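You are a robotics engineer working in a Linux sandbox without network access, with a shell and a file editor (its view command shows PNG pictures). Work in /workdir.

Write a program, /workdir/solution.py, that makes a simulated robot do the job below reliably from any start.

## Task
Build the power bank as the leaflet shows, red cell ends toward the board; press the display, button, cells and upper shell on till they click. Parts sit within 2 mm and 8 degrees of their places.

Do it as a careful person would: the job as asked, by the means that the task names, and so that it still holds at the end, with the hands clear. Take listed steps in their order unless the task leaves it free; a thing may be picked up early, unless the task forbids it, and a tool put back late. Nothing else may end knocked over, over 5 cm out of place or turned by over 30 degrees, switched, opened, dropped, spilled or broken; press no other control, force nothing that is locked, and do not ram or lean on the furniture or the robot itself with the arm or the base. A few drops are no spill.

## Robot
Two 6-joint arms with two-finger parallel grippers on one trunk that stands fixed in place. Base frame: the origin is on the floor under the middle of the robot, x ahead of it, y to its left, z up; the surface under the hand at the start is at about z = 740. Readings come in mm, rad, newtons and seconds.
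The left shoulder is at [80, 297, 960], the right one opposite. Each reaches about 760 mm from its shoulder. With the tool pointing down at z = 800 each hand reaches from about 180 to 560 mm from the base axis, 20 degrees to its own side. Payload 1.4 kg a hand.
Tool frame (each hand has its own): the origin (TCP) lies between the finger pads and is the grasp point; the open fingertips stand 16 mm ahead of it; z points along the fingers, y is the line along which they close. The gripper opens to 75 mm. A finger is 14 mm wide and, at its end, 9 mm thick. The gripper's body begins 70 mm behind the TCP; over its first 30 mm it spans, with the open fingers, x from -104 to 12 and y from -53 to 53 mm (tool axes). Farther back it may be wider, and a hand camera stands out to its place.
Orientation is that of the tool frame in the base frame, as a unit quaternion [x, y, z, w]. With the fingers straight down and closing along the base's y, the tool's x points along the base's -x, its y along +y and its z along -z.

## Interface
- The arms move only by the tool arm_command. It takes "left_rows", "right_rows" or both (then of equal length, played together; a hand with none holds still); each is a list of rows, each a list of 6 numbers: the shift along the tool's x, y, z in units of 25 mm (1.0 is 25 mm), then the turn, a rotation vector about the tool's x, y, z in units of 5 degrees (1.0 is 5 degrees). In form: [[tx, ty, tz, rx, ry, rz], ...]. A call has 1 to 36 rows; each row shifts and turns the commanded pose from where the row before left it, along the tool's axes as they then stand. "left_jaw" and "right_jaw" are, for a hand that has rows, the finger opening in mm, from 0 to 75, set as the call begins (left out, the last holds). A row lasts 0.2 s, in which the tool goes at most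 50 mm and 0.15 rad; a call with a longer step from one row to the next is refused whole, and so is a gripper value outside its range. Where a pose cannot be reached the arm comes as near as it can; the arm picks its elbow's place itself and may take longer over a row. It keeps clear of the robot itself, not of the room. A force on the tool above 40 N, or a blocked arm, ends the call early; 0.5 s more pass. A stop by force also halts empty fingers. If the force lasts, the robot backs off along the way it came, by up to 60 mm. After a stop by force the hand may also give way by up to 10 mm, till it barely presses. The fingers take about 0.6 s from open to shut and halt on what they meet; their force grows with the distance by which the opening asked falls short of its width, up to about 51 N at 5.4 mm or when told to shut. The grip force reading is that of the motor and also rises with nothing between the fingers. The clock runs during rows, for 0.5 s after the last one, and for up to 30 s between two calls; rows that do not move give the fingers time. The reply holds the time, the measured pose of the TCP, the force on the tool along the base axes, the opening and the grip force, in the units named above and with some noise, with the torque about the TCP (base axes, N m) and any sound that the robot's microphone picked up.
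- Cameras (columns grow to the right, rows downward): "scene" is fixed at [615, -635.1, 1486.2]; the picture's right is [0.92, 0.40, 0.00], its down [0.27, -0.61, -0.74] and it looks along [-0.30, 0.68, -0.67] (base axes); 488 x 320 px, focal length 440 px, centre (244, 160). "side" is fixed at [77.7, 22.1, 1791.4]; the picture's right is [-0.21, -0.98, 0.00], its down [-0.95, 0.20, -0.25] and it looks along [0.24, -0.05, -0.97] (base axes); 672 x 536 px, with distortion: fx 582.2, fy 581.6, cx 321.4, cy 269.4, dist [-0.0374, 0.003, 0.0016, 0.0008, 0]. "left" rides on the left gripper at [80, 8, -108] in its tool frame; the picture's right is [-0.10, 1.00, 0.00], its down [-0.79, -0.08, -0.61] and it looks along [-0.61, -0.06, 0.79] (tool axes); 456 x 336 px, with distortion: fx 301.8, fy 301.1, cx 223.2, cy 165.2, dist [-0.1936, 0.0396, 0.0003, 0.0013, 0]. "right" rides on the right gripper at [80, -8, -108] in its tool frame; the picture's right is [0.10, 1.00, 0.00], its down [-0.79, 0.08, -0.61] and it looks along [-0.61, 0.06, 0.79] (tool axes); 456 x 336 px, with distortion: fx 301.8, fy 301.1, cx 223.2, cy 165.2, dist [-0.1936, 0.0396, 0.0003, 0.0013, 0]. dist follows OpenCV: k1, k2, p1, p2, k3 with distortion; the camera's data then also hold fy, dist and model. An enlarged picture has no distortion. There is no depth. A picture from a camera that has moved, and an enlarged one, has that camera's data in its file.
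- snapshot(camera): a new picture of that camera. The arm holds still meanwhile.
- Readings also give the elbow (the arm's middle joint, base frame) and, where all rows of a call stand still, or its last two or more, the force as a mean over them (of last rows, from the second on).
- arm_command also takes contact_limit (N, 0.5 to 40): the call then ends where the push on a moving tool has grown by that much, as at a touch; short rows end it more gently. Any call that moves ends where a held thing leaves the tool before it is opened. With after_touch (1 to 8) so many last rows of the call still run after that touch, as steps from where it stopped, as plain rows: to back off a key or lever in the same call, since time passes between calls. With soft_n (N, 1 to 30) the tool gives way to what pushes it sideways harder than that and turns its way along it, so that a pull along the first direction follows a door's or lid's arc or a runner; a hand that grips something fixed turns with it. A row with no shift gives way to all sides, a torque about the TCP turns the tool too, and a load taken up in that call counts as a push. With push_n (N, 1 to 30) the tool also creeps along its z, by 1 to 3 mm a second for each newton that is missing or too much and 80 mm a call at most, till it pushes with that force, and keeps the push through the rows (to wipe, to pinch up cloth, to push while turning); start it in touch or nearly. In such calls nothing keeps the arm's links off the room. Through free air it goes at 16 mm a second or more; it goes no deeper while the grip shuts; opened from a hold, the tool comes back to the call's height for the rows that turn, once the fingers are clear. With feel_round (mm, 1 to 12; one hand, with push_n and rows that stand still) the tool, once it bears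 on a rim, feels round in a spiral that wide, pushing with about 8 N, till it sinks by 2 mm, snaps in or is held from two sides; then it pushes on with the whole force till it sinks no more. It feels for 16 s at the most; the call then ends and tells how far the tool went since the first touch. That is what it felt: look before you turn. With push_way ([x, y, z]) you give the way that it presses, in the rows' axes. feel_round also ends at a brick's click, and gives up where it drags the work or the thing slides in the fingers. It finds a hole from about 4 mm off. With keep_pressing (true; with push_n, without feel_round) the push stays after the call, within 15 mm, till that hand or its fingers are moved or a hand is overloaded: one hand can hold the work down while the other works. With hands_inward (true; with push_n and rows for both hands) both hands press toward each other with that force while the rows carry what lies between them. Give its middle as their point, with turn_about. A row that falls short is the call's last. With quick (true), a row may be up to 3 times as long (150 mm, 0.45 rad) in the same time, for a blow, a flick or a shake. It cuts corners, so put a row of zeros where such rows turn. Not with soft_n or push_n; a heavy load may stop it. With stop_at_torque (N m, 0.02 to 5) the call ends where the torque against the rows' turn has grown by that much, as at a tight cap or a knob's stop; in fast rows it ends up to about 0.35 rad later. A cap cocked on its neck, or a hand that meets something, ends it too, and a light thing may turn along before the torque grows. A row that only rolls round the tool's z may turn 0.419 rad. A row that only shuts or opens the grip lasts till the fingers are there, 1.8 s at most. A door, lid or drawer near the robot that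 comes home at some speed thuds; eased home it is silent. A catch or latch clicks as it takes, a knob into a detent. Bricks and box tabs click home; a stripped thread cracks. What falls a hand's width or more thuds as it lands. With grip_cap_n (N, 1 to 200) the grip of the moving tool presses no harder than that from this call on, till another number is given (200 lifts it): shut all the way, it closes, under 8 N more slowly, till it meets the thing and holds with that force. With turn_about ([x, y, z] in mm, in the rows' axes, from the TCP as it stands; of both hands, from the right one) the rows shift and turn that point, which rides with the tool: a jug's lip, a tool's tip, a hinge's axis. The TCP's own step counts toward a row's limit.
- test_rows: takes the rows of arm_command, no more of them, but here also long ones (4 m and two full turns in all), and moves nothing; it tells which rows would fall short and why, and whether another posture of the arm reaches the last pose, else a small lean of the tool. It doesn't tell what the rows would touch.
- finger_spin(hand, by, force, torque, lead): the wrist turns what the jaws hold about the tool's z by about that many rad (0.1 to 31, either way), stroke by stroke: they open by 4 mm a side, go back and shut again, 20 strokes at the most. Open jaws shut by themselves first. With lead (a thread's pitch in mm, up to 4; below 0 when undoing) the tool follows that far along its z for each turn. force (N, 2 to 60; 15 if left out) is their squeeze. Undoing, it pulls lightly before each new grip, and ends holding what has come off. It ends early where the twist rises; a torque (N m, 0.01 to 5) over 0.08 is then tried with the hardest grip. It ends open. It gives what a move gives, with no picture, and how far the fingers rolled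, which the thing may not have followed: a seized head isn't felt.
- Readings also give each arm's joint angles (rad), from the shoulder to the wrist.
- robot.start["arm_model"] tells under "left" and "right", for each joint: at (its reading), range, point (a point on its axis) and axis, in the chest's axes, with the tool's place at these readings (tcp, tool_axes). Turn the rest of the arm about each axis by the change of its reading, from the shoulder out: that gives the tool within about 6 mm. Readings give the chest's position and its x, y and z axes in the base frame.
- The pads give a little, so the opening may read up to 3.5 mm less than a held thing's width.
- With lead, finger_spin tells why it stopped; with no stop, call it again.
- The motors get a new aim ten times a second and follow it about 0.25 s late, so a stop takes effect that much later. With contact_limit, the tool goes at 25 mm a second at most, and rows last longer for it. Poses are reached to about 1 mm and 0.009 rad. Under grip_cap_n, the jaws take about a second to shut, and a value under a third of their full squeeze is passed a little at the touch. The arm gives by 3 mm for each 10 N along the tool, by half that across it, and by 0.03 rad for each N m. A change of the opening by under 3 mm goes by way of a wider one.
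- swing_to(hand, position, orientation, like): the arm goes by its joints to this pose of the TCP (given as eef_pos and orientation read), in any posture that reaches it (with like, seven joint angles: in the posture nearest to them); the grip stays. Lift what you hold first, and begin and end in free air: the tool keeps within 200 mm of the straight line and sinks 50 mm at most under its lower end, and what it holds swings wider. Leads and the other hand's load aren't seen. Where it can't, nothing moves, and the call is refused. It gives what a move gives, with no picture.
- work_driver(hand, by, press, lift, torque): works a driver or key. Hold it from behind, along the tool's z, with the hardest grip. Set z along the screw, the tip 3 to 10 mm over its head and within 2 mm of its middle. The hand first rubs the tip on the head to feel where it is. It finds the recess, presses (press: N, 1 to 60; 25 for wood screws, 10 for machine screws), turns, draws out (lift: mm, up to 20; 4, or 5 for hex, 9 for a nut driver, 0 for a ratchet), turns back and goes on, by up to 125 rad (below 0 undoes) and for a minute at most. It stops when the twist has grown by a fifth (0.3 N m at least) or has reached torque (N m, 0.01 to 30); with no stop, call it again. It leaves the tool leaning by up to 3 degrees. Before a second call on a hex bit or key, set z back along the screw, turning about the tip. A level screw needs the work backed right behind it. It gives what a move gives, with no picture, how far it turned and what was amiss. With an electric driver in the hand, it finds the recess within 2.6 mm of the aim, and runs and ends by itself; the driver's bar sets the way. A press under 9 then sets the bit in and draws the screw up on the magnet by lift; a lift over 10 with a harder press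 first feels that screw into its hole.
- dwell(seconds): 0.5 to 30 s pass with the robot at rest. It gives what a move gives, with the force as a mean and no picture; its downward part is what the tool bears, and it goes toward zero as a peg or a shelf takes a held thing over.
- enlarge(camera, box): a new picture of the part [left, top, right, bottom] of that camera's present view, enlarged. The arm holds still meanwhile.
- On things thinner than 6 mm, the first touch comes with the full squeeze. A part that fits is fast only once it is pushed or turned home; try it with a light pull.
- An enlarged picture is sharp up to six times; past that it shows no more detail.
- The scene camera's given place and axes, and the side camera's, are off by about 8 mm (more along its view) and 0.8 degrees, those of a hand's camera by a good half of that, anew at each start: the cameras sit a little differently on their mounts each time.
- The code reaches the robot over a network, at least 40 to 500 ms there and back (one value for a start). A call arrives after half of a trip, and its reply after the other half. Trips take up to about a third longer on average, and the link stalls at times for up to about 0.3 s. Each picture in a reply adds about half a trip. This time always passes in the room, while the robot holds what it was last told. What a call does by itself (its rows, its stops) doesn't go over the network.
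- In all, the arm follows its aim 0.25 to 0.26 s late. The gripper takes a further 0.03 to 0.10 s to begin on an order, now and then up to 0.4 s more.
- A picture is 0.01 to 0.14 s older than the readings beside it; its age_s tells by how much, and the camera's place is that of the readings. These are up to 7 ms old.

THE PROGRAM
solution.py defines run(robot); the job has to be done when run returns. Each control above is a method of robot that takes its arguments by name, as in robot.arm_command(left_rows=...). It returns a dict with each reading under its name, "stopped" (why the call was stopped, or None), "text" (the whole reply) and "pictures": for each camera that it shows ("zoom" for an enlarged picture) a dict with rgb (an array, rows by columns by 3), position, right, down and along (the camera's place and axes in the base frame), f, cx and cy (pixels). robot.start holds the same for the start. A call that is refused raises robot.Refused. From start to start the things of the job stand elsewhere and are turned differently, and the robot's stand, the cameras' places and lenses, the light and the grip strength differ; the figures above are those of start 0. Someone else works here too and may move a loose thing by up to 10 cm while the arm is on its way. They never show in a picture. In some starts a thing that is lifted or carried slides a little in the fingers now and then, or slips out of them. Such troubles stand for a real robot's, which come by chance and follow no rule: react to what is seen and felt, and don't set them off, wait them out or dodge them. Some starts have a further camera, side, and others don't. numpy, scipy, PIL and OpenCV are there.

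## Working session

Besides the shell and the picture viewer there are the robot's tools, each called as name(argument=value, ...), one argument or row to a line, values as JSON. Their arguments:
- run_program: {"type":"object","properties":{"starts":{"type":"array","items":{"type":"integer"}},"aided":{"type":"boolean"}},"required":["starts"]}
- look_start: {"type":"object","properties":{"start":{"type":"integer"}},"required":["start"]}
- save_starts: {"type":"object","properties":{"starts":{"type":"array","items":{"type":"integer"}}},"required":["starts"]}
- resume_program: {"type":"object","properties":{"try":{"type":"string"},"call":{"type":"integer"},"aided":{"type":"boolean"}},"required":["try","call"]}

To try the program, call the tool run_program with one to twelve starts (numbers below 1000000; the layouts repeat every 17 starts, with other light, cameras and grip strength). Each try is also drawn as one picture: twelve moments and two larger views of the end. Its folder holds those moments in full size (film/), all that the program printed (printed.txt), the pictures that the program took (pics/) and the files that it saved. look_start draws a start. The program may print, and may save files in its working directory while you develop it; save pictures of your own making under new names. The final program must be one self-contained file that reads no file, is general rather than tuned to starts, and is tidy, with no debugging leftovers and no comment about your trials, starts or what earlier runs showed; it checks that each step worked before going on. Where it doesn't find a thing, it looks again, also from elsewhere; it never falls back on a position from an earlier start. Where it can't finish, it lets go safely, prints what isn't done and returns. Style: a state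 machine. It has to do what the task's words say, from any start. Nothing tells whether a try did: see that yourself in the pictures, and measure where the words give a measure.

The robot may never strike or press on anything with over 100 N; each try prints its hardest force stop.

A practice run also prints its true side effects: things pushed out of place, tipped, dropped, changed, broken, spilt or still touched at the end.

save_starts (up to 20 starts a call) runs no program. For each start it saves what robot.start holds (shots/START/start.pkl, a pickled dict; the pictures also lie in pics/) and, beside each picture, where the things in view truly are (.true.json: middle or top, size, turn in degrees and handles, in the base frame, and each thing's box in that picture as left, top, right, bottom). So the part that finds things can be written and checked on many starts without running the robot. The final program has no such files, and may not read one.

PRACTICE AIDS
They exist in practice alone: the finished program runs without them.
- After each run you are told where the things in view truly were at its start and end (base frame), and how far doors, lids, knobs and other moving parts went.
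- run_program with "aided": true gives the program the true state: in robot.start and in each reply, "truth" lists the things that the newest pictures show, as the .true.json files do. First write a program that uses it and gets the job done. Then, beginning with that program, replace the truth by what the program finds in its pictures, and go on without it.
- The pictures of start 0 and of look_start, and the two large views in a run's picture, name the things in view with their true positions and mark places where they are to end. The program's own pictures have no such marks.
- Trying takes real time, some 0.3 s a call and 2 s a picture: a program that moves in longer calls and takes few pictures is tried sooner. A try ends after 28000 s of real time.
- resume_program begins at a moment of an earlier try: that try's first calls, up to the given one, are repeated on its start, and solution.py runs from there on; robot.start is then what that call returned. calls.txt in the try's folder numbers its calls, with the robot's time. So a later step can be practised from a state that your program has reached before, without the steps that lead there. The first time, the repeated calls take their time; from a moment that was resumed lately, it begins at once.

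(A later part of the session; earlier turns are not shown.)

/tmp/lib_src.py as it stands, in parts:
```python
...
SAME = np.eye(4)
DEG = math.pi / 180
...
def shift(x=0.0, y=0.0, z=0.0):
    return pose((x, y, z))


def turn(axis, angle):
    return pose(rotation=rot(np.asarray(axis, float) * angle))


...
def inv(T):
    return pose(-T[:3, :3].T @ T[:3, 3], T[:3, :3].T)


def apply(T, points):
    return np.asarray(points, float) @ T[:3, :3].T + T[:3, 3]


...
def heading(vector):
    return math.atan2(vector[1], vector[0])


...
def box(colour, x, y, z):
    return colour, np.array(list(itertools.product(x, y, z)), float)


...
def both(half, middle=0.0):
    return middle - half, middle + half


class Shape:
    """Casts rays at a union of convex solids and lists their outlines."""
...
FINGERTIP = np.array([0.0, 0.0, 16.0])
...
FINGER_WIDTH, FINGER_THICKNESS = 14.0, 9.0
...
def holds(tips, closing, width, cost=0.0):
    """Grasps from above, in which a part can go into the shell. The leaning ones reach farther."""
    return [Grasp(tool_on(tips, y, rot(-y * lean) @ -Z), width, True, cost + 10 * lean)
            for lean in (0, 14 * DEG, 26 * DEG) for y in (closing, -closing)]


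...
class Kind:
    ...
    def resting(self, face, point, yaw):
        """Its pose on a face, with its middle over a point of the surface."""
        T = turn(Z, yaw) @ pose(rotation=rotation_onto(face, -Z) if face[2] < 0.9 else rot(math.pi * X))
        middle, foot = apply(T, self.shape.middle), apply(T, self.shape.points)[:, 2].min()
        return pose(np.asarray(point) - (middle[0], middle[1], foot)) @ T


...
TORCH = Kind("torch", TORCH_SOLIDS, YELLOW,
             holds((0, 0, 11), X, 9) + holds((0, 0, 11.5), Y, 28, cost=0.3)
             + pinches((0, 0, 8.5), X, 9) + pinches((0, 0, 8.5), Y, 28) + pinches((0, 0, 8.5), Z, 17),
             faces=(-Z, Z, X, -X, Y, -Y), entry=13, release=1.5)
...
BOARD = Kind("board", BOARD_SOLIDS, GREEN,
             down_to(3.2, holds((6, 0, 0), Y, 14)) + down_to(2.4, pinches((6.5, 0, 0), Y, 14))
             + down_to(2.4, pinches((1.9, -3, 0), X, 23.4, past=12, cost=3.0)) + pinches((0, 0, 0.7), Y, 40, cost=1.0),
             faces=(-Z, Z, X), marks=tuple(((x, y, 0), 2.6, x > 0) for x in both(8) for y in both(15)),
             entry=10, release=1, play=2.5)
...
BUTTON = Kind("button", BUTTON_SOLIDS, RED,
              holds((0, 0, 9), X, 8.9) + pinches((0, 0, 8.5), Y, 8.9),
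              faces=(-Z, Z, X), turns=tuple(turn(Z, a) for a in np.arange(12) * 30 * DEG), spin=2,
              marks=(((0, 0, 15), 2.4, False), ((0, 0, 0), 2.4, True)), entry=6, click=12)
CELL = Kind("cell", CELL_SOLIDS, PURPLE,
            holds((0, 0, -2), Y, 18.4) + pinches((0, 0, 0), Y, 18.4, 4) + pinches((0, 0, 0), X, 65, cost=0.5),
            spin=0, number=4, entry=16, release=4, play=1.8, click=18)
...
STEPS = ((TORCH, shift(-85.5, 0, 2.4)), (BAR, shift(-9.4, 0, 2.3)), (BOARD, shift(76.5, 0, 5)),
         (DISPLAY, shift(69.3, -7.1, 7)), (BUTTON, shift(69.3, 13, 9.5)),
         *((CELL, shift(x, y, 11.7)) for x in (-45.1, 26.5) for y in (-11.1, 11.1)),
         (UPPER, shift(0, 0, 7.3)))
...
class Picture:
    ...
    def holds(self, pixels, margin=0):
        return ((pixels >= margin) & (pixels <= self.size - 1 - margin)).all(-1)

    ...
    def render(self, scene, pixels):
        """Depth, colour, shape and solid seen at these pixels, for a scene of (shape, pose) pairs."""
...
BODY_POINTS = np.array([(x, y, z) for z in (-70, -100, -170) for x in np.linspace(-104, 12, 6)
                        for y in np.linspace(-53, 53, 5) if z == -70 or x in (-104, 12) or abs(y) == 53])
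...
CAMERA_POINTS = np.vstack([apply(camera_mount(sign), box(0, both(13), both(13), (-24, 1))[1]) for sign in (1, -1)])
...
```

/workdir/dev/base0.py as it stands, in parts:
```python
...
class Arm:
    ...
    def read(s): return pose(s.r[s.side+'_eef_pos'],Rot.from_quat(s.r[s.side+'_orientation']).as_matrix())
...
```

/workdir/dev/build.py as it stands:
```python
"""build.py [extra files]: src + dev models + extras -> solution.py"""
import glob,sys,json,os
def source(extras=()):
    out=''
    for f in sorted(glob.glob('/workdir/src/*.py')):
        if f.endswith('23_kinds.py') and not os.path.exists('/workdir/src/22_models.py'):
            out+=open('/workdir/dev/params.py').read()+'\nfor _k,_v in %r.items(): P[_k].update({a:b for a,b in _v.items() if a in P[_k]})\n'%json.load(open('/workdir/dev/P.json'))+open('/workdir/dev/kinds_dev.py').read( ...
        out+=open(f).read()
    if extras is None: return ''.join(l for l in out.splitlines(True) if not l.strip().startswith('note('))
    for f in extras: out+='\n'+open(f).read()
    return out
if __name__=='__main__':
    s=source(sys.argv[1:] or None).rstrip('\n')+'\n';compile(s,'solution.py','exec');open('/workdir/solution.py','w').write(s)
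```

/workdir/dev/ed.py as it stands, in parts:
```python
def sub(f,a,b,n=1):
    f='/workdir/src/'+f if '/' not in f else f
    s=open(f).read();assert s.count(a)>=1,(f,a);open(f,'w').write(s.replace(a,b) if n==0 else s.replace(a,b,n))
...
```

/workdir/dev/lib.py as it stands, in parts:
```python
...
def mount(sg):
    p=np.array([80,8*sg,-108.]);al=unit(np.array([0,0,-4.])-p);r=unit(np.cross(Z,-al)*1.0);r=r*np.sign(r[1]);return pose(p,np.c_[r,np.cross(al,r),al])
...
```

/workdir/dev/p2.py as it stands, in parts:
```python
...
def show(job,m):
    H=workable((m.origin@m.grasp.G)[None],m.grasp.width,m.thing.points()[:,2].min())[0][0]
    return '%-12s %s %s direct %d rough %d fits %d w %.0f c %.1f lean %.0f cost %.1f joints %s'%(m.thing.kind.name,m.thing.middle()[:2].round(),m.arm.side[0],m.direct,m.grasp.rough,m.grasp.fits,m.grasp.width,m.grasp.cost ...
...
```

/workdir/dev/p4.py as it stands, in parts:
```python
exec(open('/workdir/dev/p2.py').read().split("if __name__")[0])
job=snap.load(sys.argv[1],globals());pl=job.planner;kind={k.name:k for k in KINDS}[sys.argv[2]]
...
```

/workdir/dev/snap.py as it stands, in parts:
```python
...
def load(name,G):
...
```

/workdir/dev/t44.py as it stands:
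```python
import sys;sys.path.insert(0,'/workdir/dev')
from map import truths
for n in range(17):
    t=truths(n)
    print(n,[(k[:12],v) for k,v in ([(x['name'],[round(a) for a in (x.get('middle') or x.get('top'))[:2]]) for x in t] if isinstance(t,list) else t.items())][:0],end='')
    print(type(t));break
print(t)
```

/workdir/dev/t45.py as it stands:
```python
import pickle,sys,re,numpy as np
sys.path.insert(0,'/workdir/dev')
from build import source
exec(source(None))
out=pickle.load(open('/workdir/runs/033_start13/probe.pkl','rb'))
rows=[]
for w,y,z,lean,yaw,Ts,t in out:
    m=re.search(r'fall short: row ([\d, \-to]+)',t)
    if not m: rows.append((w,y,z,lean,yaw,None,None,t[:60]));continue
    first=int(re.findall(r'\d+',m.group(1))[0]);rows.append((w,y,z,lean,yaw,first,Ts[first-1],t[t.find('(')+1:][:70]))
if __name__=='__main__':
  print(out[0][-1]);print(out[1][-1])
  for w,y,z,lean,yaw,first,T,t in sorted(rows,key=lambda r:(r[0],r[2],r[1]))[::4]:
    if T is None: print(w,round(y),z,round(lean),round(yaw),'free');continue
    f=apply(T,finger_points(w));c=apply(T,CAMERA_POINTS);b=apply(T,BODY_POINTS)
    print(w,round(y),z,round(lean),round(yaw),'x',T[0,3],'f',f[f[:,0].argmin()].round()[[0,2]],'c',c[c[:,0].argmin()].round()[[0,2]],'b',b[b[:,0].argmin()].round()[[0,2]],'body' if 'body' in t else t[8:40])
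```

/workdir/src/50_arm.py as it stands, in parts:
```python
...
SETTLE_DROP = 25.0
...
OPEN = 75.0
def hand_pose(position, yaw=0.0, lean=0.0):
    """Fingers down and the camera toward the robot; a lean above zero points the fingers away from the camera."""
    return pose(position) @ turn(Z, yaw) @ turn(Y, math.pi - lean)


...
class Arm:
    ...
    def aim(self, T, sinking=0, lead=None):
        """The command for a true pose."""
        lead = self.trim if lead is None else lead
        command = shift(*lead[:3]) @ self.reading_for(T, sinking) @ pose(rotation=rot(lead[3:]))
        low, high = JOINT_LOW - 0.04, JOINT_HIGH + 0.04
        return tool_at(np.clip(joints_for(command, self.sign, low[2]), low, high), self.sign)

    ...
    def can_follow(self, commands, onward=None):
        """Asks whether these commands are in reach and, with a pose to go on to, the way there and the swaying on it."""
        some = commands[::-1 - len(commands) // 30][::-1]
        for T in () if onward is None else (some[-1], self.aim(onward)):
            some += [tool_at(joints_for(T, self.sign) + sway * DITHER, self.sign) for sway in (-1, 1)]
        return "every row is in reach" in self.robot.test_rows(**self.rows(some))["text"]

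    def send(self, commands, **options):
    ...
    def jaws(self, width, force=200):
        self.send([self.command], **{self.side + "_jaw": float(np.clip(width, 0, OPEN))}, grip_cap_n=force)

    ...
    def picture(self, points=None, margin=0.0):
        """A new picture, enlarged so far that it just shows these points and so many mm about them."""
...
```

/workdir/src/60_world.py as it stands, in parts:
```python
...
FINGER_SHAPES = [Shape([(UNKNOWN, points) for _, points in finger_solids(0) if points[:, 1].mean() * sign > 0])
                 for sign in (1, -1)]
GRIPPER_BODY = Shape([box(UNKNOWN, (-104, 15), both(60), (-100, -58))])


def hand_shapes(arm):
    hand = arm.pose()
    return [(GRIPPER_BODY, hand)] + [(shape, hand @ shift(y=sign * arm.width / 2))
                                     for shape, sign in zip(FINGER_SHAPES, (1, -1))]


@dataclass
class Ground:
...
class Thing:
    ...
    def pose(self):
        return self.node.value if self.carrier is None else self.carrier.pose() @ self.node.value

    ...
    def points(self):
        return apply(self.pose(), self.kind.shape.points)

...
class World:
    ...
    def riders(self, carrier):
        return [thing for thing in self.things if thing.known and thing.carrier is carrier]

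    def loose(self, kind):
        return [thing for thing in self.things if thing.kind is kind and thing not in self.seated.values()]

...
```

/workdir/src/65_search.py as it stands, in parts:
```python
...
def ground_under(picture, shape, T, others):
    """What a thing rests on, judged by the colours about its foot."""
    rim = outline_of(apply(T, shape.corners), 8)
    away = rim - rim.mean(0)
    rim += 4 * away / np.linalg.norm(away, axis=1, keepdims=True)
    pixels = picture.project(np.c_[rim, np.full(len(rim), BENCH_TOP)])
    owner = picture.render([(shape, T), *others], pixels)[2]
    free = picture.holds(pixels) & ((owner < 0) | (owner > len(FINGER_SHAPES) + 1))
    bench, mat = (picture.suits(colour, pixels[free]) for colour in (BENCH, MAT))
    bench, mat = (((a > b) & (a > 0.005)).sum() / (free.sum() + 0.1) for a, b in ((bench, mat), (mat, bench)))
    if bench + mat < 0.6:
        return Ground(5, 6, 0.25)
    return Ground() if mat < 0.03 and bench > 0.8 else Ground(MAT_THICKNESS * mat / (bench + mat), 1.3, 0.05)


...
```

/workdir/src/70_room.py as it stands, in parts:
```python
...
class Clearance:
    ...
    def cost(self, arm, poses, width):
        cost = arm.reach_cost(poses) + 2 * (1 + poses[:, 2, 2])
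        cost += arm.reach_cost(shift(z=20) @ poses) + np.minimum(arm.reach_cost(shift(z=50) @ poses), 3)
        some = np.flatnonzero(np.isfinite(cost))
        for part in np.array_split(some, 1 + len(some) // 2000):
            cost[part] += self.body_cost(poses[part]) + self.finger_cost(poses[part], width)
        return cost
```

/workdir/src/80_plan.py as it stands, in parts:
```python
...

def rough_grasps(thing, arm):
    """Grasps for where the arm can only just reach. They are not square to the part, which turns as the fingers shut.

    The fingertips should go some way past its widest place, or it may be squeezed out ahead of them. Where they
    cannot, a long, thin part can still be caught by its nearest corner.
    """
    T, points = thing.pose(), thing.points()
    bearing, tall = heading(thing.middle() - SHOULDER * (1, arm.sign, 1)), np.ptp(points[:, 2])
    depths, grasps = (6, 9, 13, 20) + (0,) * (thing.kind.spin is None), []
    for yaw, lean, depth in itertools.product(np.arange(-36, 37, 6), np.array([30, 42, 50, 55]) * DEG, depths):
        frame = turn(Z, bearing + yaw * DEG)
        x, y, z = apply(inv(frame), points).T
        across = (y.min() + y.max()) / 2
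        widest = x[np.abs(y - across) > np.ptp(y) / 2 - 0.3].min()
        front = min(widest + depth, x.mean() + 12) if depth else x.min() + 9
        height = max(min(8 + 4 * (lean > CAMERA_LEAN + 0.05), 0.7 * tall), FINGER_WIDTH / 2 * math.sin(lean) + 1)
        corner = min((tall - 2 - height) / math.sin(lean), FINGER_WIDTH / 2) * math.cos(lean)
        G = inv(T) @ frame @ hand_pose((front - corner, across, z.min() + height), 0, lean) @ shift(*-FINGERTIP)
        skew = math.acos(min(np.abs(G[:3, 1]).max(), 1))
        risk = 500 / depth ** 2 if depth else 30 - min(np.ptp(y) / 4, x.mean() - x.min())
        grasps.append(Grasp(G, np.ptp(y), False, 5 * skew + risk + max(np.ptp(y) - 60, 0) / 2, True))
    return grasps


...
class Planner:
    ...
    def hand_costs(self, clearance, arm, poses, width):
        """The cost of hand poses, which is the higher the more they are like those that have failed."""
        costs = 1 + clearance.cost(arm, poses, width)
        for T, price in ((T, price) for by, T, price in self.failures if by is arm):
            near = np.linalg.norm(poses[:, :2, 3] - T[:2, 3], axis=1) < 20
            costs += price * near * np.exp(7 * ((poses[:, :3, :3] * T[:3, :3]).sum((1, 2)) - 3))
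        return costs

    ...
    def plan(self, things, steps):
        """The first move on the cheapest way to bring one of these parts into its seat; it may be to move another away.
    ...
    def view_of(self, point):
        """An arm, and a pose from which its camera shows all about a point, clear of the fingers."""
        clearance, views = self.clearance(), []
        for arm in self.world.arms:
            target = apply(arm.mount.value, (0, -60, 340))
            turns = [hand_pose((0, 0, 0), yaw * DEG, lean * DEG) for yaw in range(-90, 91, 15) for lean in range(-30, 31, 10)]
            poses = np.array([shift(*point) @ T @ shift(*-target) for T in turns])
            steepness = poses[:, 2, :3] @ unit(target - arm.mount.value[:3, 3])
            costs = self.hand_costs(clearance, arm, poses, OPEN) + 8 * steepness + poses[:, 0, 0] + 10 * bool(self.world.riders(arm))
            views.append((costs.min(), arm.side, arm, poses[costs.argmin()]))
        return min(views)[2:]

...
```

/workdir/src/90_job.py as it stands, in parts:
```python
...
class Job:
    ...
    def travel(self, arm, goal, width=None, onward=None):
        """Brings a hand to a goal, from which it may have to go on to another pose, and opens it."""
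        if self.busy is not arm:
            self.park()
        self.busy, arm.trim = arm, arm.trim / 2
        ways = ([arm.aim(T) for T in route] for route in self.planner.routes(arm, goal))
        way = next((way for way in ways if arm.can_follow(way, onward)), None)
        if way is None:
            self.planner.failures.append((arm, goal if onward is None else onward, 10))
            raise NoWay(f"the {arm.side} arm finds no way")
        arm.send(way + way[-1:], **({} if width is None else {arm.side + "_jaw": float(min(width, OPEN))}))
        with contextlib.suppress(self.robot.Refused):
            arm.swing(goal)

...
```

```bash
cd /workdir; cat > dev/t46.py <<'E'
exec(open('/workdir/dev/t45.py').read().split("if __name__")[0])
from scipy.optimize import differential_evolution
D=[(r,o[5]) for r,o in zip(rows,out) if r[5] is None or 'body' in r[7]]
def pts(w): return np.vstack([box(0, both(FINGER_WIDTH / 2), both(w/2+9), FINGERTIP[2:])[1], box(0, (-66, 7), both(w/2+31), (-52,))[1]])
P=[];first=[]
for r,Ts in D:
    Ts=np.array(Ts);P.append([p@Ts[:,:3,:3].transpose(0,2,1)+Ts[:,None,:3,3] for p in(pts(r[0]),CAMERA_POINTS[8:],BODY_POINTS)]);first.append(r[5] or 37)
F,C,B=(np.array([p[k] for p in P]) for k in range(3));first=np.array(first)
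def hit(Q,front,top,half,rad,ctop):
    x,y,z=np.moveaxis(Q,-1,0)
    return (((x<front)&(z<top)&(abs(y)<half))|((np.hypot(x-60,abs(y)-300)<rad)&(z<ctop))).any(-1)
def pred(v):
    ff,fc,fb,tf,tc,tb,half,rf,rc,rb=v
    h=hit(F,ff,tf,half,rf,1050)|hit(C,fc,tc,half,rc,1050)|hit(B,fb,tb,half,rb,1050)
    return np.where(h.any(1),h.argmax(1)+1,37)
def cost(v):
    e=pred(v)-first;return np.minimum(abs(e),6).sum()
r=differential_evolution(cost,[(145,175),(145,190),(135,175),(840,900),(840,900),(840,900),(400,460),(40,130),(40,130),(40,130)],maxiter=40,popsize=6,seed=1,polish=False)
print(r.x.round(),r.fun,len(first));e=pred(r.x)-first;print(np.unique(e,return_counts=True))
for k in np.flatnonzero(abs(e)>2):
    w,y,z,lean,yaw,f,T,t=D[k][0];j=min(first[k]-1,35)
    print(e[k],w,round(y),z,round(lean),round(yaw),'x',264-4*j,*[Q[k,j][Q[k,j][:,0].argmin()].round() for Q in(F,C,B)])
E
time python3 dev/t46.py
```

```text
[157. 160. 156. 895. 852. 852. 434.  49.  53.  63.] 370.0 361
(array([-12,  -5,  -4,  -3,  -2,  -1,   0,   1,   2,   3,   4,  10,  11]), array([  1,   4,  12,  22,  21,  63, 154,  63,  10,   6,   3,   1,   1]))
-3 0 -312 840 -6 66 x 172 [ 143. -300.  892.] [ 131. -396.  969.] [ 122. -294.  911.]
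-3 0 -316 758 -24 -19 x 156 [ 141. -321.  746.] [ 104. -323.  909.] [ 155. -372.  827.]
-4 0 -143 840 16 23 x 172 [ 141. -123.  888.] [  46. -193.  925.] [  97. -117. 1000.]
-4 0 16 840 23 32 x 176 [137.  28. 885.] [ 53. -58. 908.] [ 82.  20. 992.]
-3 0 -347 840 16 -58 x 180 [ 143. -346.  888.] [  90. -249.  927.] [ 105. -327. 1000.]
-3 0 -277 758 -12 38 x 172 [ 156. -250.  810.] [ 109. -324.  897.] [ 142. -234.  829.]
-3 0 -253 770 -25 27 x 160 [ 144. -250.  759.] [ 119. -270.  923.] [ 153. -197.  838.]
-3 0 -341 840 11 -74 x 176 [ 142. -333.  890.] [ 120. -227.  937.] [ 113. -312. 1004.]
-5 0 -283 790 -4 -26 x 172 [ 155. -309.  842.] [  77. -262.  916.] [ 142. -327.  861.]
-12 0 -438 758 -19 -73 x 124 [  97. -457.  809.] [  85. -388.  904.] [  76. -464.  828.]
-5 0 -355 815 20 -22 x 224 [ 190. -374.  861.] [  87. -325.  891.] [ 139. -378.  970.]
-5 0 -325 840 17 -50 x 180 [ 142. -328.  888.] [  76. -238.  925.] [ 101. -313. 1000.]
-3 0 -439 840 1 55 x 172 [ 142. -428.  892.] [ 107. -527.  956.] [ 119. -422. 1010.]
3 0 -50 790 10 69 x 200 [165. -53. 840.] [ 153. -165.  890.] [136. -68. 956.]
11 0 -430 790 15 -32 x 200 [ 167. -445.  839.] [  77. -380.  879.] [ 125. -445.  951.]
-3 0 -336 770 -14 65 x 188 [ 163. -317.  822.] [ 155. -401.  912.] [ 142. -308.  841.]
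-3 0 -77 840 18 66 x 180 [142. -85. 887.] [ 122. -202.  920.] [ 106. -114.  998.]
10 0 -452 790 19 63 x 200 [ 162. -459.  837.] [ 134. -575.  867.] [ 122. -488.  946.]
-4 0 19 758 -22 -12 x 152 [138.  13. 746.] [ 97.   6. 907.] [156. -36. 827.]
-4 0 -426 770 -2 28 x 172 [ 153. -401.  822.] [  82. -471.  893.] [ 139. -383.  840.]
-4 0 -329 840 12 -57 x 176 [ 140. -332.  889.] [  87. -237.  935.] [ 106. -319. 1004.]
-3 40 41 840 15 42 x 192 [143.  65. 888.] [ 91. -47. 927.] [ 115.   42. 1001.]
-3 40 -60 840 26 75 x 200 [143. -74. 884.] [ 159. -201.  901.] [ 127. -127.  988.]
-3 40 -286 770 -27 -26 x 168 [ 143. -306.  759.] [ 122. -290.  923.] [ 163. -343.  838.]
-4 40 -200 758 -24 5 x 152 [ 137. -173.  746.] [ 104. -202.  910.] [ 165. -146.  827.]
-3 40 50 840 13 66 x 196 [142.  53. 889.] [141. -69. 931.] [ 127.   25. 1003.]
-4 40 -209 770 -26 5 x 156 [ 140. -181.  759.] [ 112. -210.  923.] [ 171. -154.  838.]
-3 40 -281 770 -25 -13 x 160 [ 141. -307.  758.] [ 113. -295.  922.] [ 167. -337.  838.]
-3 40 -128 840 18 -43 x 192 [ 141. -150.  887.] [ 77. -53. 922.] [ 109. -123.  998.]
-3 40 -357 840 16 41 x 192 [ 143. -332.  888.] [  89. -443.  926.] [ 113. -355. 1000.]
-4 40 -53 840 21 -38 x 192 [140. -77. 886.] [ 68.  16. 914.] [102. -49. 994.]
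4 40 -451 840 20 48 x 192 [ 138. -435.  886.] [  97. -554.  916.] [ 106. -468.  996.]
-3 40 -2 840 25 -17 x 184 [142. -43. 884.] [ 39.  18. 904.] [ 89. -28. 989.]
-4 40 -363 770 -24 -6 x 156 [ 140. -390.  758.] [ 108. -381.  921.] [ 168. -417.  839.]
-4 75 -300 770 -3 -4 x 192 [ 181. -346.  754.] [  93. -291.  895.] [ 180. -352.  841.]
-3 75 -201 840 16 57 x 212 [ 143. -182.  888.] [ 137. -313.  925.] [ 136. -222. 1000.]
4 75 -447 815 -16 -57 x 136 [  83. -491.  867.] [  81. -404.  958.] [  96. -483.  886.]
3 75 -310 840 -19 -2 x 184 [ 170. -356.  827.] [ 123. -305.  987.] [ 193. -363.  910.]
-3 75 -381 840 12 -60 x 212 [ 144. -400.  890.] [ 129. -284.  936.] [ 143. -367. 1004.]
-5 75 -317 758 -11 -3 x 172 [ 160. -363.  744.] [  91. -310.  895.] [ 171. -370.  829.]
-3 75 -229 815 23 33 x 220 [ 160. -186.  860.] [  98. -305.  883.] [ 126. -226.  967.]
-4 75 -227 840 30 40 x 208 [ 140. -195.  882.] [  91. -322.  891.] [ 102. -247.  982.]
3 75 -449 840 6 -61 x 156 [  90. -471.  891.] [  80. -359.  947.] [  95. -448. 1008.]
-3 75 -19 840 29 -13 x 188 [143. -79. 882.] [ 39.  -9. 895.] [ 87. -50. 984.]
3 75 -425 815 -10 -29 x 152 [ 121. -486.  867.] [  70. -407.  950.] [ 127. -472.  886.]
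3 75 -158 815 30 28 x 228 [ 167. -113.  857.] [  94. -228.  866.] [ 120. -157.  957.]
-3 75 -68 840 27 78 x 216 [143. -84. 883.] [ 184. -213.  897.] [ 146. -144.  986.]
4 75 -425 840 -19 -86 x 216 [ 148. -439.  892.] [ 189. -366.  986.] [ 164. -439.  910.]
-4 75 -365 790 2 -22 x 192 [ 158. -425.  842.] [  83. -346.  905.] [ 155. -407.  959.]
3 75 -478 790 9 -67 x 132 [  63. -491.  840.] [  63. -376.  892.] [  68. -463.  956.]
real	1m20.059s
user	1m20.934s
sys	0m0.505s
```

```bash
cd /workdir; cat > dev/t47.py <<'E'
import pickle,glob,numpy as np,re
n=0
for d in sorted(glob.glob('/workdir/runs/02[1-9]_*')+glob.glob('/workdir/runs/032_*')):
    try: L=pickle.load(open(d+'/log.pkl','rb'))
    except Exception: continue
    if not L or 'things' not in L[0]: continue
    n+=1;last={};out=[]
    for e in L:
        for i,t in enumerate(e['things']):
            if t and t[2]: last.pop(i,None)
        if not e['ok']: continue
        t=e['things'][e['me']]
        if t and t[2]: continue
        p=e['T'][:3,3];i=e['me'];yaw=np.degrees(np.arctan2(e['T'][1,0],e['T'][0,0]))
        if i in last and 25<np.linalg.norm(p[:2]-last[i][0][:2])<130 and e['call']>last[i][2] and last[i][2]>60:
            out.append('%d %s (%.0f,%.0f)->(%.0f,%.0f) %.0f°'%(e['call'],e['kind'][:5],*last[i][0][:2],*p[:2],(yaw-last[i][1]+90)%180-90))
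        last[i]=(p,yaw,e['call'])
    if out: print(d[14:],'; '.join(out))
print(n)
E
python3 dev/t47.py
```

```text
021_start57 77 board (530,-160)->(523,-211) -4°
021_start59 530 cell (531,171)->(509,132) 10°
021_start64 288 displ (440,-160)->(496,-142) -1°
021_start67 678 cell (291,94)->(308,127) -1°
023_start68 433 conta (372,-198)->(350,-267) -65°
023_start72 169 lower (442,36)->(382,30) -1°
023_start75 313 lower (460,54)->(427,20) 4°; 667 cell (700,149)->(731,201) -2°; 750 upper (549,168)->(623,154) -20°
023_start81 381 cell (382,36)->(443,94) -3°
023_start83 284 displ (600,139)->(580,74) 14°; 414 cell (402,186)->(430,184) 7°
024_start90 95 torch (524,-57)->(510,-28) 4°; 107 torch (510,-28)->(536,-36) -1°; 206 conta (256,-160)->(230,-210) 1°
024_start91 78 cell (658,-44)->(655,-5) 2°; 92 cell (655,-5)->(648,-54) -2°
024_start92 203 board (373,7)->(322,11) -1°
025_start108 76 board (532,-154)->(526,-203) -3°
025_start91 86 board (529,-154)->(530,-201) -2°
026_start72 144 cell (723,39)->(737,60) 9°; 163 cell (741,60)->(753,84) 2°
027_start120 111 torch (541,10)->(460,39) -7°
027_start121 133 torch (353,-135)->(307,-205) -1°
027_start122 390 cell (457,74)->(478,29) -2°
027_start123 212 conta (370,72)->(326,31) -0°
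027_start125 74 cell (635,-51)->(645,-6) 3°; 95 cell (645,-6)->(635,-52) -3°
027_start128 258 butto (415,-318)->(403,-340) -62°
027_start130 79 board (574,-208)->(551,-231) -2°
027_start131 130 cell (581,-90)->(603,-60) 3°
029_start144 194 conta (433,58)->(423,-24) -2°
029_start151 245 board (609,46)->(580,106) -12°
029_start174 112 torch (299,-179)->(224,-137) -0°
032_start183 209 board (225,-349)->(183,-390) -1°
032_start188 767 upper (422,358)->(351,380) -8°
032_start193 175 conta (697,60)->(704,24) 1°
032_start195 116 lower (278,15)->(288,-22) -0°
032_start202 117 torch (494,-1)->(426,20) -0°
68
```

```bash
cd /workdir; cat > dev/t48.py <<'E'
import pickle,numpy as np
L=pickle.load(open('/workdir/runs/032_start183/log.pkl','rb'))
def rays(call,pts):
    e=[e for e in L if e['call']==call][0];E=e['eye'];print(call,E[:3,3].round())
    for u,v in pts:
        d=E[:3,:3]@np.r_[(np.array([u,v])-e['centre'])/e['f'],1]
        print('  ',[ (z,*(E[:3,3]+d*(z-E[2,3])/d[2])[:2].round().tolist()) for z in (770,790,810,830,850,870)])
rays(213,[(0,313),(456,232)]);rays(209,[(0,61),(410,0)]);rays(231,[(215,0),(328,334),(253,0),(363,334)])
E
python3 dev/t48.py; cat dev/far.py; python3 dev/snap.py 032_start183 209 2>&1 | tail -2
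```

```text
213 [ 140. -385.  930.]
   [(770, 195.0, -437.0), (790, 189.0, -430.0), (810, 182.0, -424.0), (830, 175.0, -417.0), (850, 168.0, -411.0), (870, 161.0, -404.0)]
   [(770, 195.0, -348.0), (790, 188.0, -353.0), (810, 181.0, -357.0), (830, 175.0, -362.0), (850, 168.0, -366.0), (870, 161.0, -371.0)]
209 [ 214. -354.  934.]
   [(770, 155.0, -435.0), (790, 162.0, -425.0), (810, 169.0, -415.0), (830, 177.0, -405.0), (850, 184.0, -395.0), (870, 191.0, -385.0)]
   [(770, 155.0, -339.0), (790, 162.0, -341.0), (810, 169.0, -343.0), (830, 176.0, -345.0), (850, 184.0, -346.0), (870, 191.0, -348.0)]
231 [ 191. -448. 1070.]
   [(770, 162.0, -429.0), (790, 164.0, -430.0), (810, 166.0, -431.0), (830, 168.0, -433.0), (850, 170.0, -434.0), (870, 172.0, -435.0)]
   [(770, 163.0, -339.0), (790, 165.0, -346.0), (810, 166.0, -354.0), (830, 168.0, -361.0), (850, 170.0, -368.0), (870, 172.0, -375.0)]
   [(770, 153.0, -425.0), (790, 156.0, -426.0), (810, 158.0, -428.0), (830, 161.0, -430.0), (850, 163.0, -431.0), (870, 166.0, -433.0)]
   [(770, 154.0, -335.0), (790, 156.0, -343.0), (810, 159.0, -350.0), (830, 161.0, -358.0), (850, 164.0, -365.0), (870, 166.0, -373.0)]
# ---- fetch only the far parts ----
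_choose2=Job.choose
def choose2(self):
    if self.missing() or not self.room.drawn or self.holding() or self.unconfirmed() and self.tries[0,'study']<2: return _choose2(self)
    def R(t): return min(np.linalg.norm(t.middle()[:2]-(60,s*300)) for s in (1,-1))
    far=[t for t in self.world.riders(None) if R(t)>DEV.get('R',680) and t.kind not in (LOWER,UPPER) and self.tries[0,id(t)]<5]
    if not far: return self.finish
    thing=min(far,key=R);self.tries[0,id(thing)]+=1
    steps=STEPS[[k for k,_ in STEPS].index(thing.kind):]
    self.move=self.planner.plan([thing],steps);self.move.direct=False
    g=self.move.grasp
    note("MOVE", self.move.thing.kind.name, self.move.arm.side, "r" if g.rough else self.move.thing.kind.grasps.index(g), self.move.direct, self.move.cost)
    note('  plan',thing.middle(),'w %.0f c %.1f'%(g.width,g.cost),(joints_for(self.grip_pose(),self.move.arm.sign)*100).round().tolist())
    if self.move.cost>HOPELESS: self.tries[0,id(thing)]=9;return self.choose
    thing=self.move.thing
    alike = inv(thing.pose()) @ self.move.origin
    self.world.belief.assign(thing.node, lambda: thing.node.value @ alike)
    return self.approach
Job.choose=choose2
_aside=Job.set_aside
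def aside(self):
    keep=globals()['STEPS'];globals()['STEPS']=keep[[k for k,_ in keep].index(self.move.thing.kind):]
    try: return _aside(self)
    finally: globals()['STEPS']=keep
Job.set_aside=aside
Interrupted: the right arm finds no way
```

```bash
cd /workdir; sed -n 1,110p src/30_vision.py; cat src/20_shapes.py; grep -n "hand_shapes\|FINGER_SHAPES" src/*.py | cut -c1-170
```

```text
# ---------------------------------------------------------------------------
# Pictures: colours, edges and the fitting of shapes
# ---------------------------------------------------------------------------

TONE_LOW, TONE_HIGH, TONE_STEPS = np.array([-3.0, -1.8, -2.4]), np.array([0.7, 1.8, 1.8]), np.array([25, 181, 211])


def tones(rgb):
    """Brightness and two colour ratios, all as logarithms."""
    logs = np.log(rgb + np.float32(10))
    return np.stack([np.log(rgb.max(-1) + np.float32(10)),
                     logs[..., 0] - logs[..., 1], logs[..., 2] - logs[..., 1]], -1)


def colour_table():
    """For each step of tone, how likely it is to be each colour."""
    grid = np.stack(np.meshgrid(*map(np.linspace, TONE_LOW, TONE_HIGH, TONE_STEPS), indexing="ij"), -1).reshape(-1, 3)
    table = np.zeros((len(COLOURS), len(grid)), np.float32)
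    for colour, blobs in PALETTE.items():
        for share, middle, triangle in blobs:
            root = np.zeros((3, 3))
            root[np.tril_indices(3)] = triangle
            far = (((grid - middle) @ np.linalg.inv(root).T) ** 2).sum(1)
            table[colour] += share / np.linalg.det(root) * (1 + far / 5) ** -4
    table **= 0.7
    table /= table.sum(0) + 0.2
    table[BACKGROUND] = table[BENCH] + table[MAT]
    return table


SUITS = colour_table()
USUAL_BENCH_TONE = (5.15, -0.18, -0.16)


def bench_tone(rgb):
    """The tone of the lit bench in a picture, or None where too little of it shows."""
    tone = tones(rgb[::2, ::2].astype(np.float32)).reshape(-1, 3)
    tone = tone[(np.abs(tone[:, 1] + 0.19) < 0.13) & (np.abs(tone[:, 2] + 0.16) < 0.12) & (tone[:, 0] > 4.3)]
    if len(tone) < 1500:
        return None
    lit = tone[tone[:, 0] >= np.median(tone[:, 0])]
    return np.median(lit, 0)


class Picture:
    """An undistorted picture. `eye` is the camera's pose in the frame in which shapes are placed."""

    def __init__(self, data, balance, eye=np.eye(4)):
        self.f, self.centre = data["f"], np.array([data["cx"], data["cy"]])
        self.rgb = cv2.GaussianBlur(np.asarray(data["rgb"], np.float32), (0, 0), 0.6)
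        self.size = np.array(self.rgb.shape[1::-1])
        self.eye = eye
        self.tone = tones(self.rgb) - np.float32(balance)
        steps = np.rint((self.tone - TONE_LOW) / (TONE_HIGH - TONE_LOW) * (TONE_STEPS - 1)).astype(np.int32)
        self.index = np.ravel_multi_index(tuple(np.moveaxis(steps, -1, 0)), TONE_STEPS, mode="clip").astype(np.int32)

    def project(self, points):
        local = apply(inv(self.eye), points)
        return self.centre + self.f * local[..., :2] / np.maximum(local[..., 2:], 1.0)

    def rays(self, pixels):
        pixels = np.atleast_2d(pixels)
        return np.c_[(pixels - self.centre) / self.f, np.ones(len(pixels))] @ self.eye[:3, :3].T

    def onto_plane(self, pixels, height):
        rays = self.rays(pixels)
        return self.eye[:3, 3] + rays * ((height - self.eye[2, 3]) / rays[:, 2:])

    def scale(self, point):
        """Pixels to the mm at a point."""
        return self.f / max(apply(inv(self.eye), point)[2], 20)

    def holds(self, pixels, margin=0):
        return ((pixels >= margin) & (pixels <= self.size - 1 - margin)).all(-1)

    def suits(self, colour, pixels=None):
        if pixels is None:
            return SUITS[colour][self.index]
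        u, v = np.moveaxis(np.clip(np.rint(pixels), 0, self.size - 1).astype(int), -1, 0)
        return SUITS[colour, self.index[v, u]]

    def render(self, scene, pixels):
        """Depth, colour, shape and solid seen at these pixels, for a scene of (shape, pose) pairs."""
        rays = self.rays(pixels)
        depth, colour = np.full(len(rays), np.inf), np.full(len(rays), BACKGROUND)
        owner, solid = np.full(len(rays), -1), np.full(len(rays), -1)
        for number, (shape, T) in enumerate(scene):
            far, which = shape.cast(apply(inv(T), self.eye[:3, 3]), rays @ T[:3, :3])
            nearer = far < depth
            depth[nearer], colour[nearer] = far[nearer], shape.colour[which[nearer]]
            owner[nearer], solid[nearer] = number, which[nearer]
        return depth, colour, owner, solid

    def covered(self, scene, margin):
        """The pixels that a scene covers, with so many more about them."""
        pixels = np.stack(np.meshgrid(*(np.arange(0.5, n, 2) for n in self.size)), -1)
        owner = self.render(scene, pixels.reshape(-1, 2))[2].reshape(pixels.shape[:2])
        return cv2.resize(cv2.dilate(np.uint8(owner >= 0), np.ones((margin | 1,) * 2)), tuple(self.size)) > 0


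@dataclass
class Outline:
    """Points on a shape's visible colour edges in one picture."""
    points: np.ndarray      # in the shape's frame
    pixels: np.ndarray
    normals: np.ndarray     # in the picture, from the inner colour to the outer
    inner: np.ndarray
    outer: np.ndarray
    rim: np.ndarray         # whether the outer side lies off the shape, so that anything may show there
    glossy: np.ndarray      # whether glare or a mirror image may hide the edge
# ---------------------------------------------------------------------------
# Shapes: unions of convex solids, each of one colour
# ---------------------------------------------------------------------------

COLOURS = ("bench", "mat", "white", "black", "grey", "metal", "yellow", "red", "purple", "blue", "green", "finger",
           "background", "hole", "unknown")
(BENCH, MAT, WHITE, BLACK, GREY, METAL, YELLOW, RED, PURPLE, BLUE, GREEN, FINGER,
 BACKGROUND, HOLE, UNKNOWN) = range(len(COLOURS))


def box(colour, x, y, z):
    return colour, np.array(list(itertools.product(x, y, z)), float)


def rounded(colour, x, y, z, radius, top=0.0, bottom=0.0):
    """A box with rounded upright edges and a chamfer at its top and its bottom."""
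    points = []
    for height, inset in ((z[0], bottom), (z[0] + bottom, 0), (z[1] - top, 0), (z[1], top)):
        for quarter, (cx, cy) in enumerate([(x[1] - radius, y[1] - radius), (x[0] + radius, y[1] - radius),
                                            (x[0] + radius, y[0] + radius), (x[1] - radius, y[0] + radius)]):
            for a in np.linspace(0, math.pi / 2, 4 if radius > 2 else 2) + quarter * math.pi / 2:
                r = max(radius - inset, 0.01)
                points.append((cx + r * math.cos(a), cy + r * math.sin(a), height))
    return colour, np.array(points)


def lathe(colour, profile, centre=(0, 0), axis=2, sides=28):
    """A round body about an axis; the profile lists (place along the axis, radius)."""
    a = (np.arange(sides) + 0.5) * 2 * math.pi / sides
    rings = [np.c_[centre[0] + r * np.cos(a), centre[1] + r * np.sin(a), np.full(sides, h)] for h, r in profile]
    return colour, np.roll(np.vstack(rings), axis - 2, axis=1)


def roofed(colour, x, y, z, ridge_x, ridge_y, rise):
    """A box whose top narrows to a smaller rectangle over its last `rise` mm."""
    return colour, np.vstack([box(colour, x, y, (z[0], z[1] - rise))[1], box(colour, ridge_x, ridge_y, z[1:])[1]])


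def both(half, middle=0.0):
    return middle - half, middle + half


class Shape:
    """Casts rays at a union of convex solids and lists their outlines."""

    def __init__(self, solids):
        self.solids = solids
        self.colour = np.array([colour for colour, _ in solids])
        self.points = np.vstack([points for _, points in solids])
        planes, edges, self.spans, first = [], [], [], 0
        for number, (_, points) in enumerate(solids):
            hull = ConvexHull(points)
            _, keep, face = np.unique(hull.equations.round(4), axis=0, return_index=True, return_inverse=True)
            face = face.ravel() + sum(map(len, planes))
            for i, others in enumerate(hull.neighbors):
                for j in others[(others > i) & (face[others] != face[i])]:
                    a, b = np.intersect1d(hull.simplices[i], hull.simplices[j]) + first
                    edges.append((a, b, face[i], face[j], number))
            self.spans.append((face.min(), face.max() + 1))
            planes.append(hull.equations[keep])
            first += len(points)
        self.planes = np.vstack(planes)
        self.edges = np.array(edges)
        self.boxes = np.array([[points.min(0), points.max(0)] for _, points in solids])
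        self.low, self.high = self.points.min(0), self.points.max(0)
        self.middle = (self.low + self.high) / 2
        self.reach = float(np.linalg.norm(self.high - self.middle))
        self.corners = box(0, *zip(self.low, self.high))[1]

    def cast(self, eye, rays):
        """For each ray from the eye: how far along it the first hit lies, and on which solid."""
        def crossing(low, high, inverse):
            first, second = (low - eye)[:, None] * inverse, (high - eye)[:, None] * inverse
            return np.minimum(first, second).max(0) <= np.maximum(first, second).min(0)

        depth, solid = np.full(len(rays), np.inf), np.full(len(rays), -1)
        rays = np.ascontiguousarray(rays.T)
        inverse = 1 / np.where(np.abs(rays) < 1e-12, 1e-12, rays)
        some = np.flatnonzero(crossing(self.low, self.high, inverse))
        inverse = np.ascontiguousarray(inverse[:, some])
        room = -(self.planes[:, :3] @ eye + self.planes[:, 3])
        for number, ((a, b), bounds) in enumerate(zip(self.spans, self.boxes) if len(some) else ()):
            near = some[crossing(*bounds, inverse)]
            slope = self.planes[a:b, :3] @ rays[:, near]
            t = room[a:b, None] / np.where(slope == 0, 1e-12, slope)
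            enter = np.where(slope < 0, t, 0).max(0)
            hit = (enter <= np.where(slope >= 0, t, np.inf).min(0)) & (enter < depth[near]) & (enter > 0)
            depth[near[hit]], solid[near[hit]] = enter[hit], number
        return depth, solid

    def outline(self, eye):
        """The edges at which a solid turns away from the eye."""
        facing = self.planes[:, :3] @ eye + self.planes[:, 3] > 0
        return self.edges[facing[self.edges[:, 2]] != facing[self.edges[:, 3]]]


src/60_world.py:6:FINGER_SHAPES = [Shape([(UNKNOWN, points) for _, points in finger_solids(0) if points[:, 1].mean() * sign > 0])
src/60_world.py:11:def hand_shapes(arm):
src/60_world.py:14:                                     for shape, sign in zip(FINGER_SHAPES, (1, -1))]
src/60_world.py:136:        return hand_shapes(arm) + [(thing.kind.shape, thing.pose()) for thing in self.things
src/65_search.py:154:    free = picture.holds(pixels) & ((owner < 0) | (owner > len(FINGER_SHAPES) + 1))
src/65_search.py:214:        hidden = picture.render(hand_shapes(arm), picture.project(corners))[2] >= 0
src/70_room.py:56:        label = np.select([picture.covered(hand_shapes(arm), 9), picture.suits(BENCH) > 0.1, picture.suits(MAT) > 0.1], [0, 1, 2])
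```

```bash
cd /workdir; cat dev/ed.py; cp -r src /tmp/src032; cat > /tmp/e.py <<'E'
exec(open('/workdir/dev/ed.py').read())
sub('60_world.py','''GRIPPER_BODY = Shape([box(UNKNOWN, (-104, 15), both(60), (-100, -58))])


def hand_shapes(arm):
    hand = arm.pose()
    return [(GRIPPER_BODY, hand)] + [(shape, hand @ shift(y=sign * arm.width / 2))
                                     for shape, sign in zip(FINGER_SHAPES, (1, -1))]
''','''GRIPPER_BODY = Shape([box(UNKNOWN, (-104, 15), both(60), (-100, -58))])
BEAM = Shape([box(UNKNOWN, (-150, 167), both(435), (790, 860))])    # the arms stand on it


def robot_shapes(arm):
    """What a hand's camera may see of the robot."""
    hand = arm.pose()
    return [(BEAM, SAME), (GRIPPER_BODY, hand)] + [(shape, hand @ shift(y=sign * arm.width / 2))
                                                   for shape, sign in zip(FINGER_SHAPES, (1, -1))]
''')
sub('60_world.py','''        return hand_shapes(arm) + [(thing.kind.shape, thing.pose()) for thing in self.things
                                   if thing.known''','''        return robot_shapes(arm) + [(thing.kind.shape, thing.pose()) for thing in self.things
                                    if thing.known''')
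sub('65_search.py','hand_shapes','robot_shapes',0)
sub('70_room.py','hand_shapes','robot_shapes',0)
sub('65_search.py','''    owner = picture.render([(shape, T), *others], pixels)[2]
    free = picture.holds(pixels) & ((owner < 0) | (owner > len(FINGER_SHAPES) + 1))
''','''    _, colours, owner, _ = picture.render([(shape, T), *others], pixels)
    free = picture.holds(pixels) & (owner != 0) & (colours != UNKNOWN)
''')
sub('80_plan.py','''def rough_grasps(thing, arm):''','''def sight_cost(arm, poses, points):
    """The cost of hand poses from which the robot's beam hides these points, or what is about them."""
    eyes = (poses @ arm.mount.value)[:, :3, 3]
    share = (BEAM.high[2] - points[..., 2]) / np.maximum(eyes[:, 2] - points[..., 2], 1)
    return np.clip(BEAM.high[0] + 6 - points[..., 0] - share.clip(0, 1) * (eyes - points)[:, 0], 0, None)


def rough_grasps(thing, arm):''')
sub('80_plan.py','''    """Grasps for where the arm can only just reach. They are not square to the part, which turns as the fingers shut.
''','''    """Grasps for where the hand can only just get to a part: far out, or close by the robot's beam. They are not square
    to the part, which turns as the fingers shut.
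''')
sub('80_plan.py','''np.array([30, 42, 50, 55]) * DEG, depths):
        frame = turn(Z, bearing + yaw * DEG)
''','''np.array([-26, 30, 42, 50, 55]) * DEG, depths):
        frame, sine = turn(Z, (bearing if lean > 0 else math.pi) + yaw * DEG), abs(math.sin(lean))
''')
sub('80_plan.py','FINGER_WIDTH / 2 * math.sin(lean) + 1)','FINGER_WIDTH / 2 * sine + 1)')
sub('80_plan.py','''(tall - 2 - height) / math.sin(lean), FINGER_WIDTH / 2) * math.cos(lean)
        G = inv(T) @ frame @ hand_pose((front - corner, across, z.min() + height), 0, lean) @ shift(*-FINGERTIP)
''','''(tall - 2 - height) / sine, FINGER_WIDTH / 2) * math.cos(lean)
        tips = hand_pose((front - corner, across, z.min() + height), math.pi * (lean < 0), lean)
        G = inv(T) @ frame @ tips @ shift(*-FINGERTIP)
''')
sub('80_plan.py','''            some = np.flatnonzero(np.isfinite(cost))
            for side, arm in enumerate(self.world.arms if len(some) else ()):
                costs[some, side, number] = (cost[some] + grasp.cost * (not grasp.fits)
                                             + self.hand_costs(clearance, arm, poses[some], grasp.width))
''','''            some = np.flatnonzero(np.isfinite(cost))
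            hovering = shift(z=14) @ poses[some]
            for side, arm in enumerate(self.world.arms if len(some) else ()):
                costs[some, side, number] = (cost[some] + grasp.cost * (not grasp.fits)
                                             + sight_cost(arm, hovering, (poses[some] @ shift(*FINGERTIP))[:, :3, 3])
                                             + self.hand_costs(clearance, arm, poses[some], grasp.width))
''')
sub('80_plan.py','''            costs = self.hand_costs(clearance, arm, poses, OPEN) + 8 * steepness + poses[:, 0, 0] + 10 * bool(self.world.riders(arm))
''','''            costs = (self.hand_costs(clearance, arm, poses, OPEN) + sight_cost(arm, poses, point - 20 * X)
                     + 8 * steepness + poses[:, 0, 0] + 10 * bool(self.world.riders(arm)))
''')
sub('50_arm.py','''(some[-1], self.aim(onward)):''','''(some[-1], self.aim(shift(z=SETTLE_DROP + 10) @ onward), self.aim(onward)):''')
sub('90_job.py','''        self.busy, arm.trim = arm, arm.trim / 2
''','''        self.busy, arm.trim = arm, arm.trim / 2
        if width is not None and abs(min(width, OPEN) - arm.width) > 3:
            arm.jaws(width)
''')
sub('90_job.py','''arm.send(way + way[-1:], **({} if width is None else {arm.side + "_jaw": float(min(width, OPEN))}))''','''arm.send(way + way[-1:])''')
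sub('90_job.py','''"""Brings a hand to a goal, from which it may have to go on to another pose, and opens it."""''','''"""Opens a hand so wide and brings it to a goal, from which it may have to go on to another pose."""''')
E
python3 /tmp/e.py; grep -n UNKNOWN src/22_models.py | cut -c1-150; grep -n "hand_shapes" dev/*.py | cut -c1-80
cat > dev/p5.py <<'E'
exec(open('/workdir/dev/p2.py').read().split("if __name__")[0])
job=snap.load('032_start183_209',globals());pl=job.planner
import sys
b=job.world.loose(BOARD)[0];print(show(job,pl.plan([b],STEPS[2:])))
m=pl.plan([b],STEPS[2:]);H=m.origin@m.grasp.G;print(apply(H,FINGERTIP).round(),apply(m.grasp.G,FINGERTIP).round(1),heading(-H[:3,0])/DEG)
for kind in (BOARD,BUTTON,CELL,TORCH):
  t=job.world.loose(kind)[0] if job.world.loose(kind) else [t for t in job.world.things if t.kind is kind][0];keep=t.node.value,t.carrier;t.carrier=None
  for x in (175,185,200):
    out=[]
    for yaw in (0,45,90,135):
      t.node.value=kind.resting(kind.faces[0],(x,-330,740),yaw*DEG)
      m=pl.plan([t],STEPS[[k for k,_ in STEPS].index(kind):]);out.append('%.0f%s%s'%(m.cost,'r'*m.grasp.rough,'*'*(m.thing is not t)))
    print(kind.name,x,out,flush=True)
  t.node.value,t.carrier=keep
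E
time python3 dev/p5.py
```

```text
def sub(f,a,b,n=1):
    f='/workdir/src/'+f if '/' not in f else f
    s=open(f).read();assert s.count(a)>=1,(f,a);open(f,'w').write(s.replace(a,b) if n==0 else s.replace(a,b,n))
def cut(f,a,b,new):
    """replaces from the start of a up to the start of b"""
    f='/workdir/src/'+f if '/' not in f else f
    s=open(f).read();i=s.index(a);j=s.index(b,i+1) if b else len(s);open(f,'w').write(s[:i]+new+s[j:])
17:    skin = rounded(UNKNOWN, both(94.05), both(24.4), (floor - 0.5, 6.27), 3.72)
24:    solids.append(rounded(UNKNOWN, both(94.05), both(24.4), (-0.05, floor - 0.1), 3.72, bottom=0.8))
50:            for sign in (-1, 1) for colour, cuts in ((FINGER, pad), (FINGER, tip), (UNKNOWN, root))]
63:                box(UNKNOWN, (12.6, 13.65), both(6.46), (1.88, 7.67)),
64:                *(box(UNKNOWN, both(2.3, 8), both(2.3, y), (0.38, 1.43)) for y in both(15))]
dev/aided.py:7:        if not picture.holds(picture.project(np.array(t['centre']
dev/gather.py:12:        if not picture.holds(picture.project(np.array(t['centre
dev/solution_021.py:967:def hand_shapes(arm):
dev/solution_021.py:1073:        return hand_shapes(arm) + [(thing.kind.shape, t
dev/solution_021.py:1340:        hidden = picture.render(hand_shapes(arm), pictu
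dev/solution_021.py:1435:        label = np.select([picture.covered(hand_shapes(
dev/t15.py:14:    for s,S in hand_shapes(arm): hid|=np.isfinite(s.cast(apply(inv
board        [ 184. -390.] r direct 0 rough 1 fits 0 w 30 c 3.3 lean -26 cost 20.1 joints [ 2.21  0.74 -0.21]
[ 191. -391.  746.] [-0.4  7.   5.7] -11.999999999999998
board 175 ['73', '56r', '28r', '56r']
board 185 ['15', '44r', '19r', '44r']
board 200 ['15r', '18', '15r', '18r']
button 175 ['81', '86', '81', '86']
button 185 ['13', '46r', '13', '46r']
button 200 ['10', '11', '10', '11']
cell 175 ['11r', '19r', '48r', '19r']
cell 185 ['13', '14r', '15', '14r']
cell 200 ['11', '13', '10', '10']
torch 175 ['80', '68r', '25r', '68r']
torch 185 ['12', '22r', '12', '22r']
torch 200 ['11', '10', '11', '11']
real	2m58.294s
user	2m59.117s
sys	0m0.361s
```

```bash
cd /workdir; sed -i 's/hand_shapes/robot_shapes/g' dev/aided.py dev/gather.py dev/t15.py; sed -e "s/^    def R(t).*/    def R(t): return 1000-t.middle()[0]/" -e "s/DEV.get('R',680)/760/" -e "s/thing=min(far,key=R)/thing=min(far,key=lambda t:t.kind is not BOARD)/" dev/far.py > dev/near.py; python3 dev/build.py dev/hooks.py dev/near.py; python3 dev/t44.py 2>/dev/null | head -1; python3 - <<'E'
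import glob,json
for n in range(17):
    out={}
    for f in glob.glob('/workdir/shots/%d/pics/*.true.json'%n):
        d=json.load(open(f))
        for t in (d['things'] if isinstance(d,dict) else d):
            if 'centre' in t and t['centre'][0]<260 and 'lead' not in t['name'] and 'plug' not in t['name']: out[t['name']+str(t['centre'][:2])]=1
    print(n,list(out))
E
```

```text
0 ['red button cap[223.0, 167.0]']
1 []
2 []
3 ['green charger board[243.0, 76.0]', 'purple cell[247.0, 182.0]']
4 []
5 []
6 []
7 []
8 ['purple cell[224.0, 181.0]']
9 ['purple cell[239.0, 251.0]']
10 []
11 []
12 []
13 ['green charger board[225.0, -345.0]', 'purple cell[202.0, -213.0]']
14 []
15 []
16 ['yellow torch module[203.0, 141.0]', 'red button cap[249.0, 158.0]']
```

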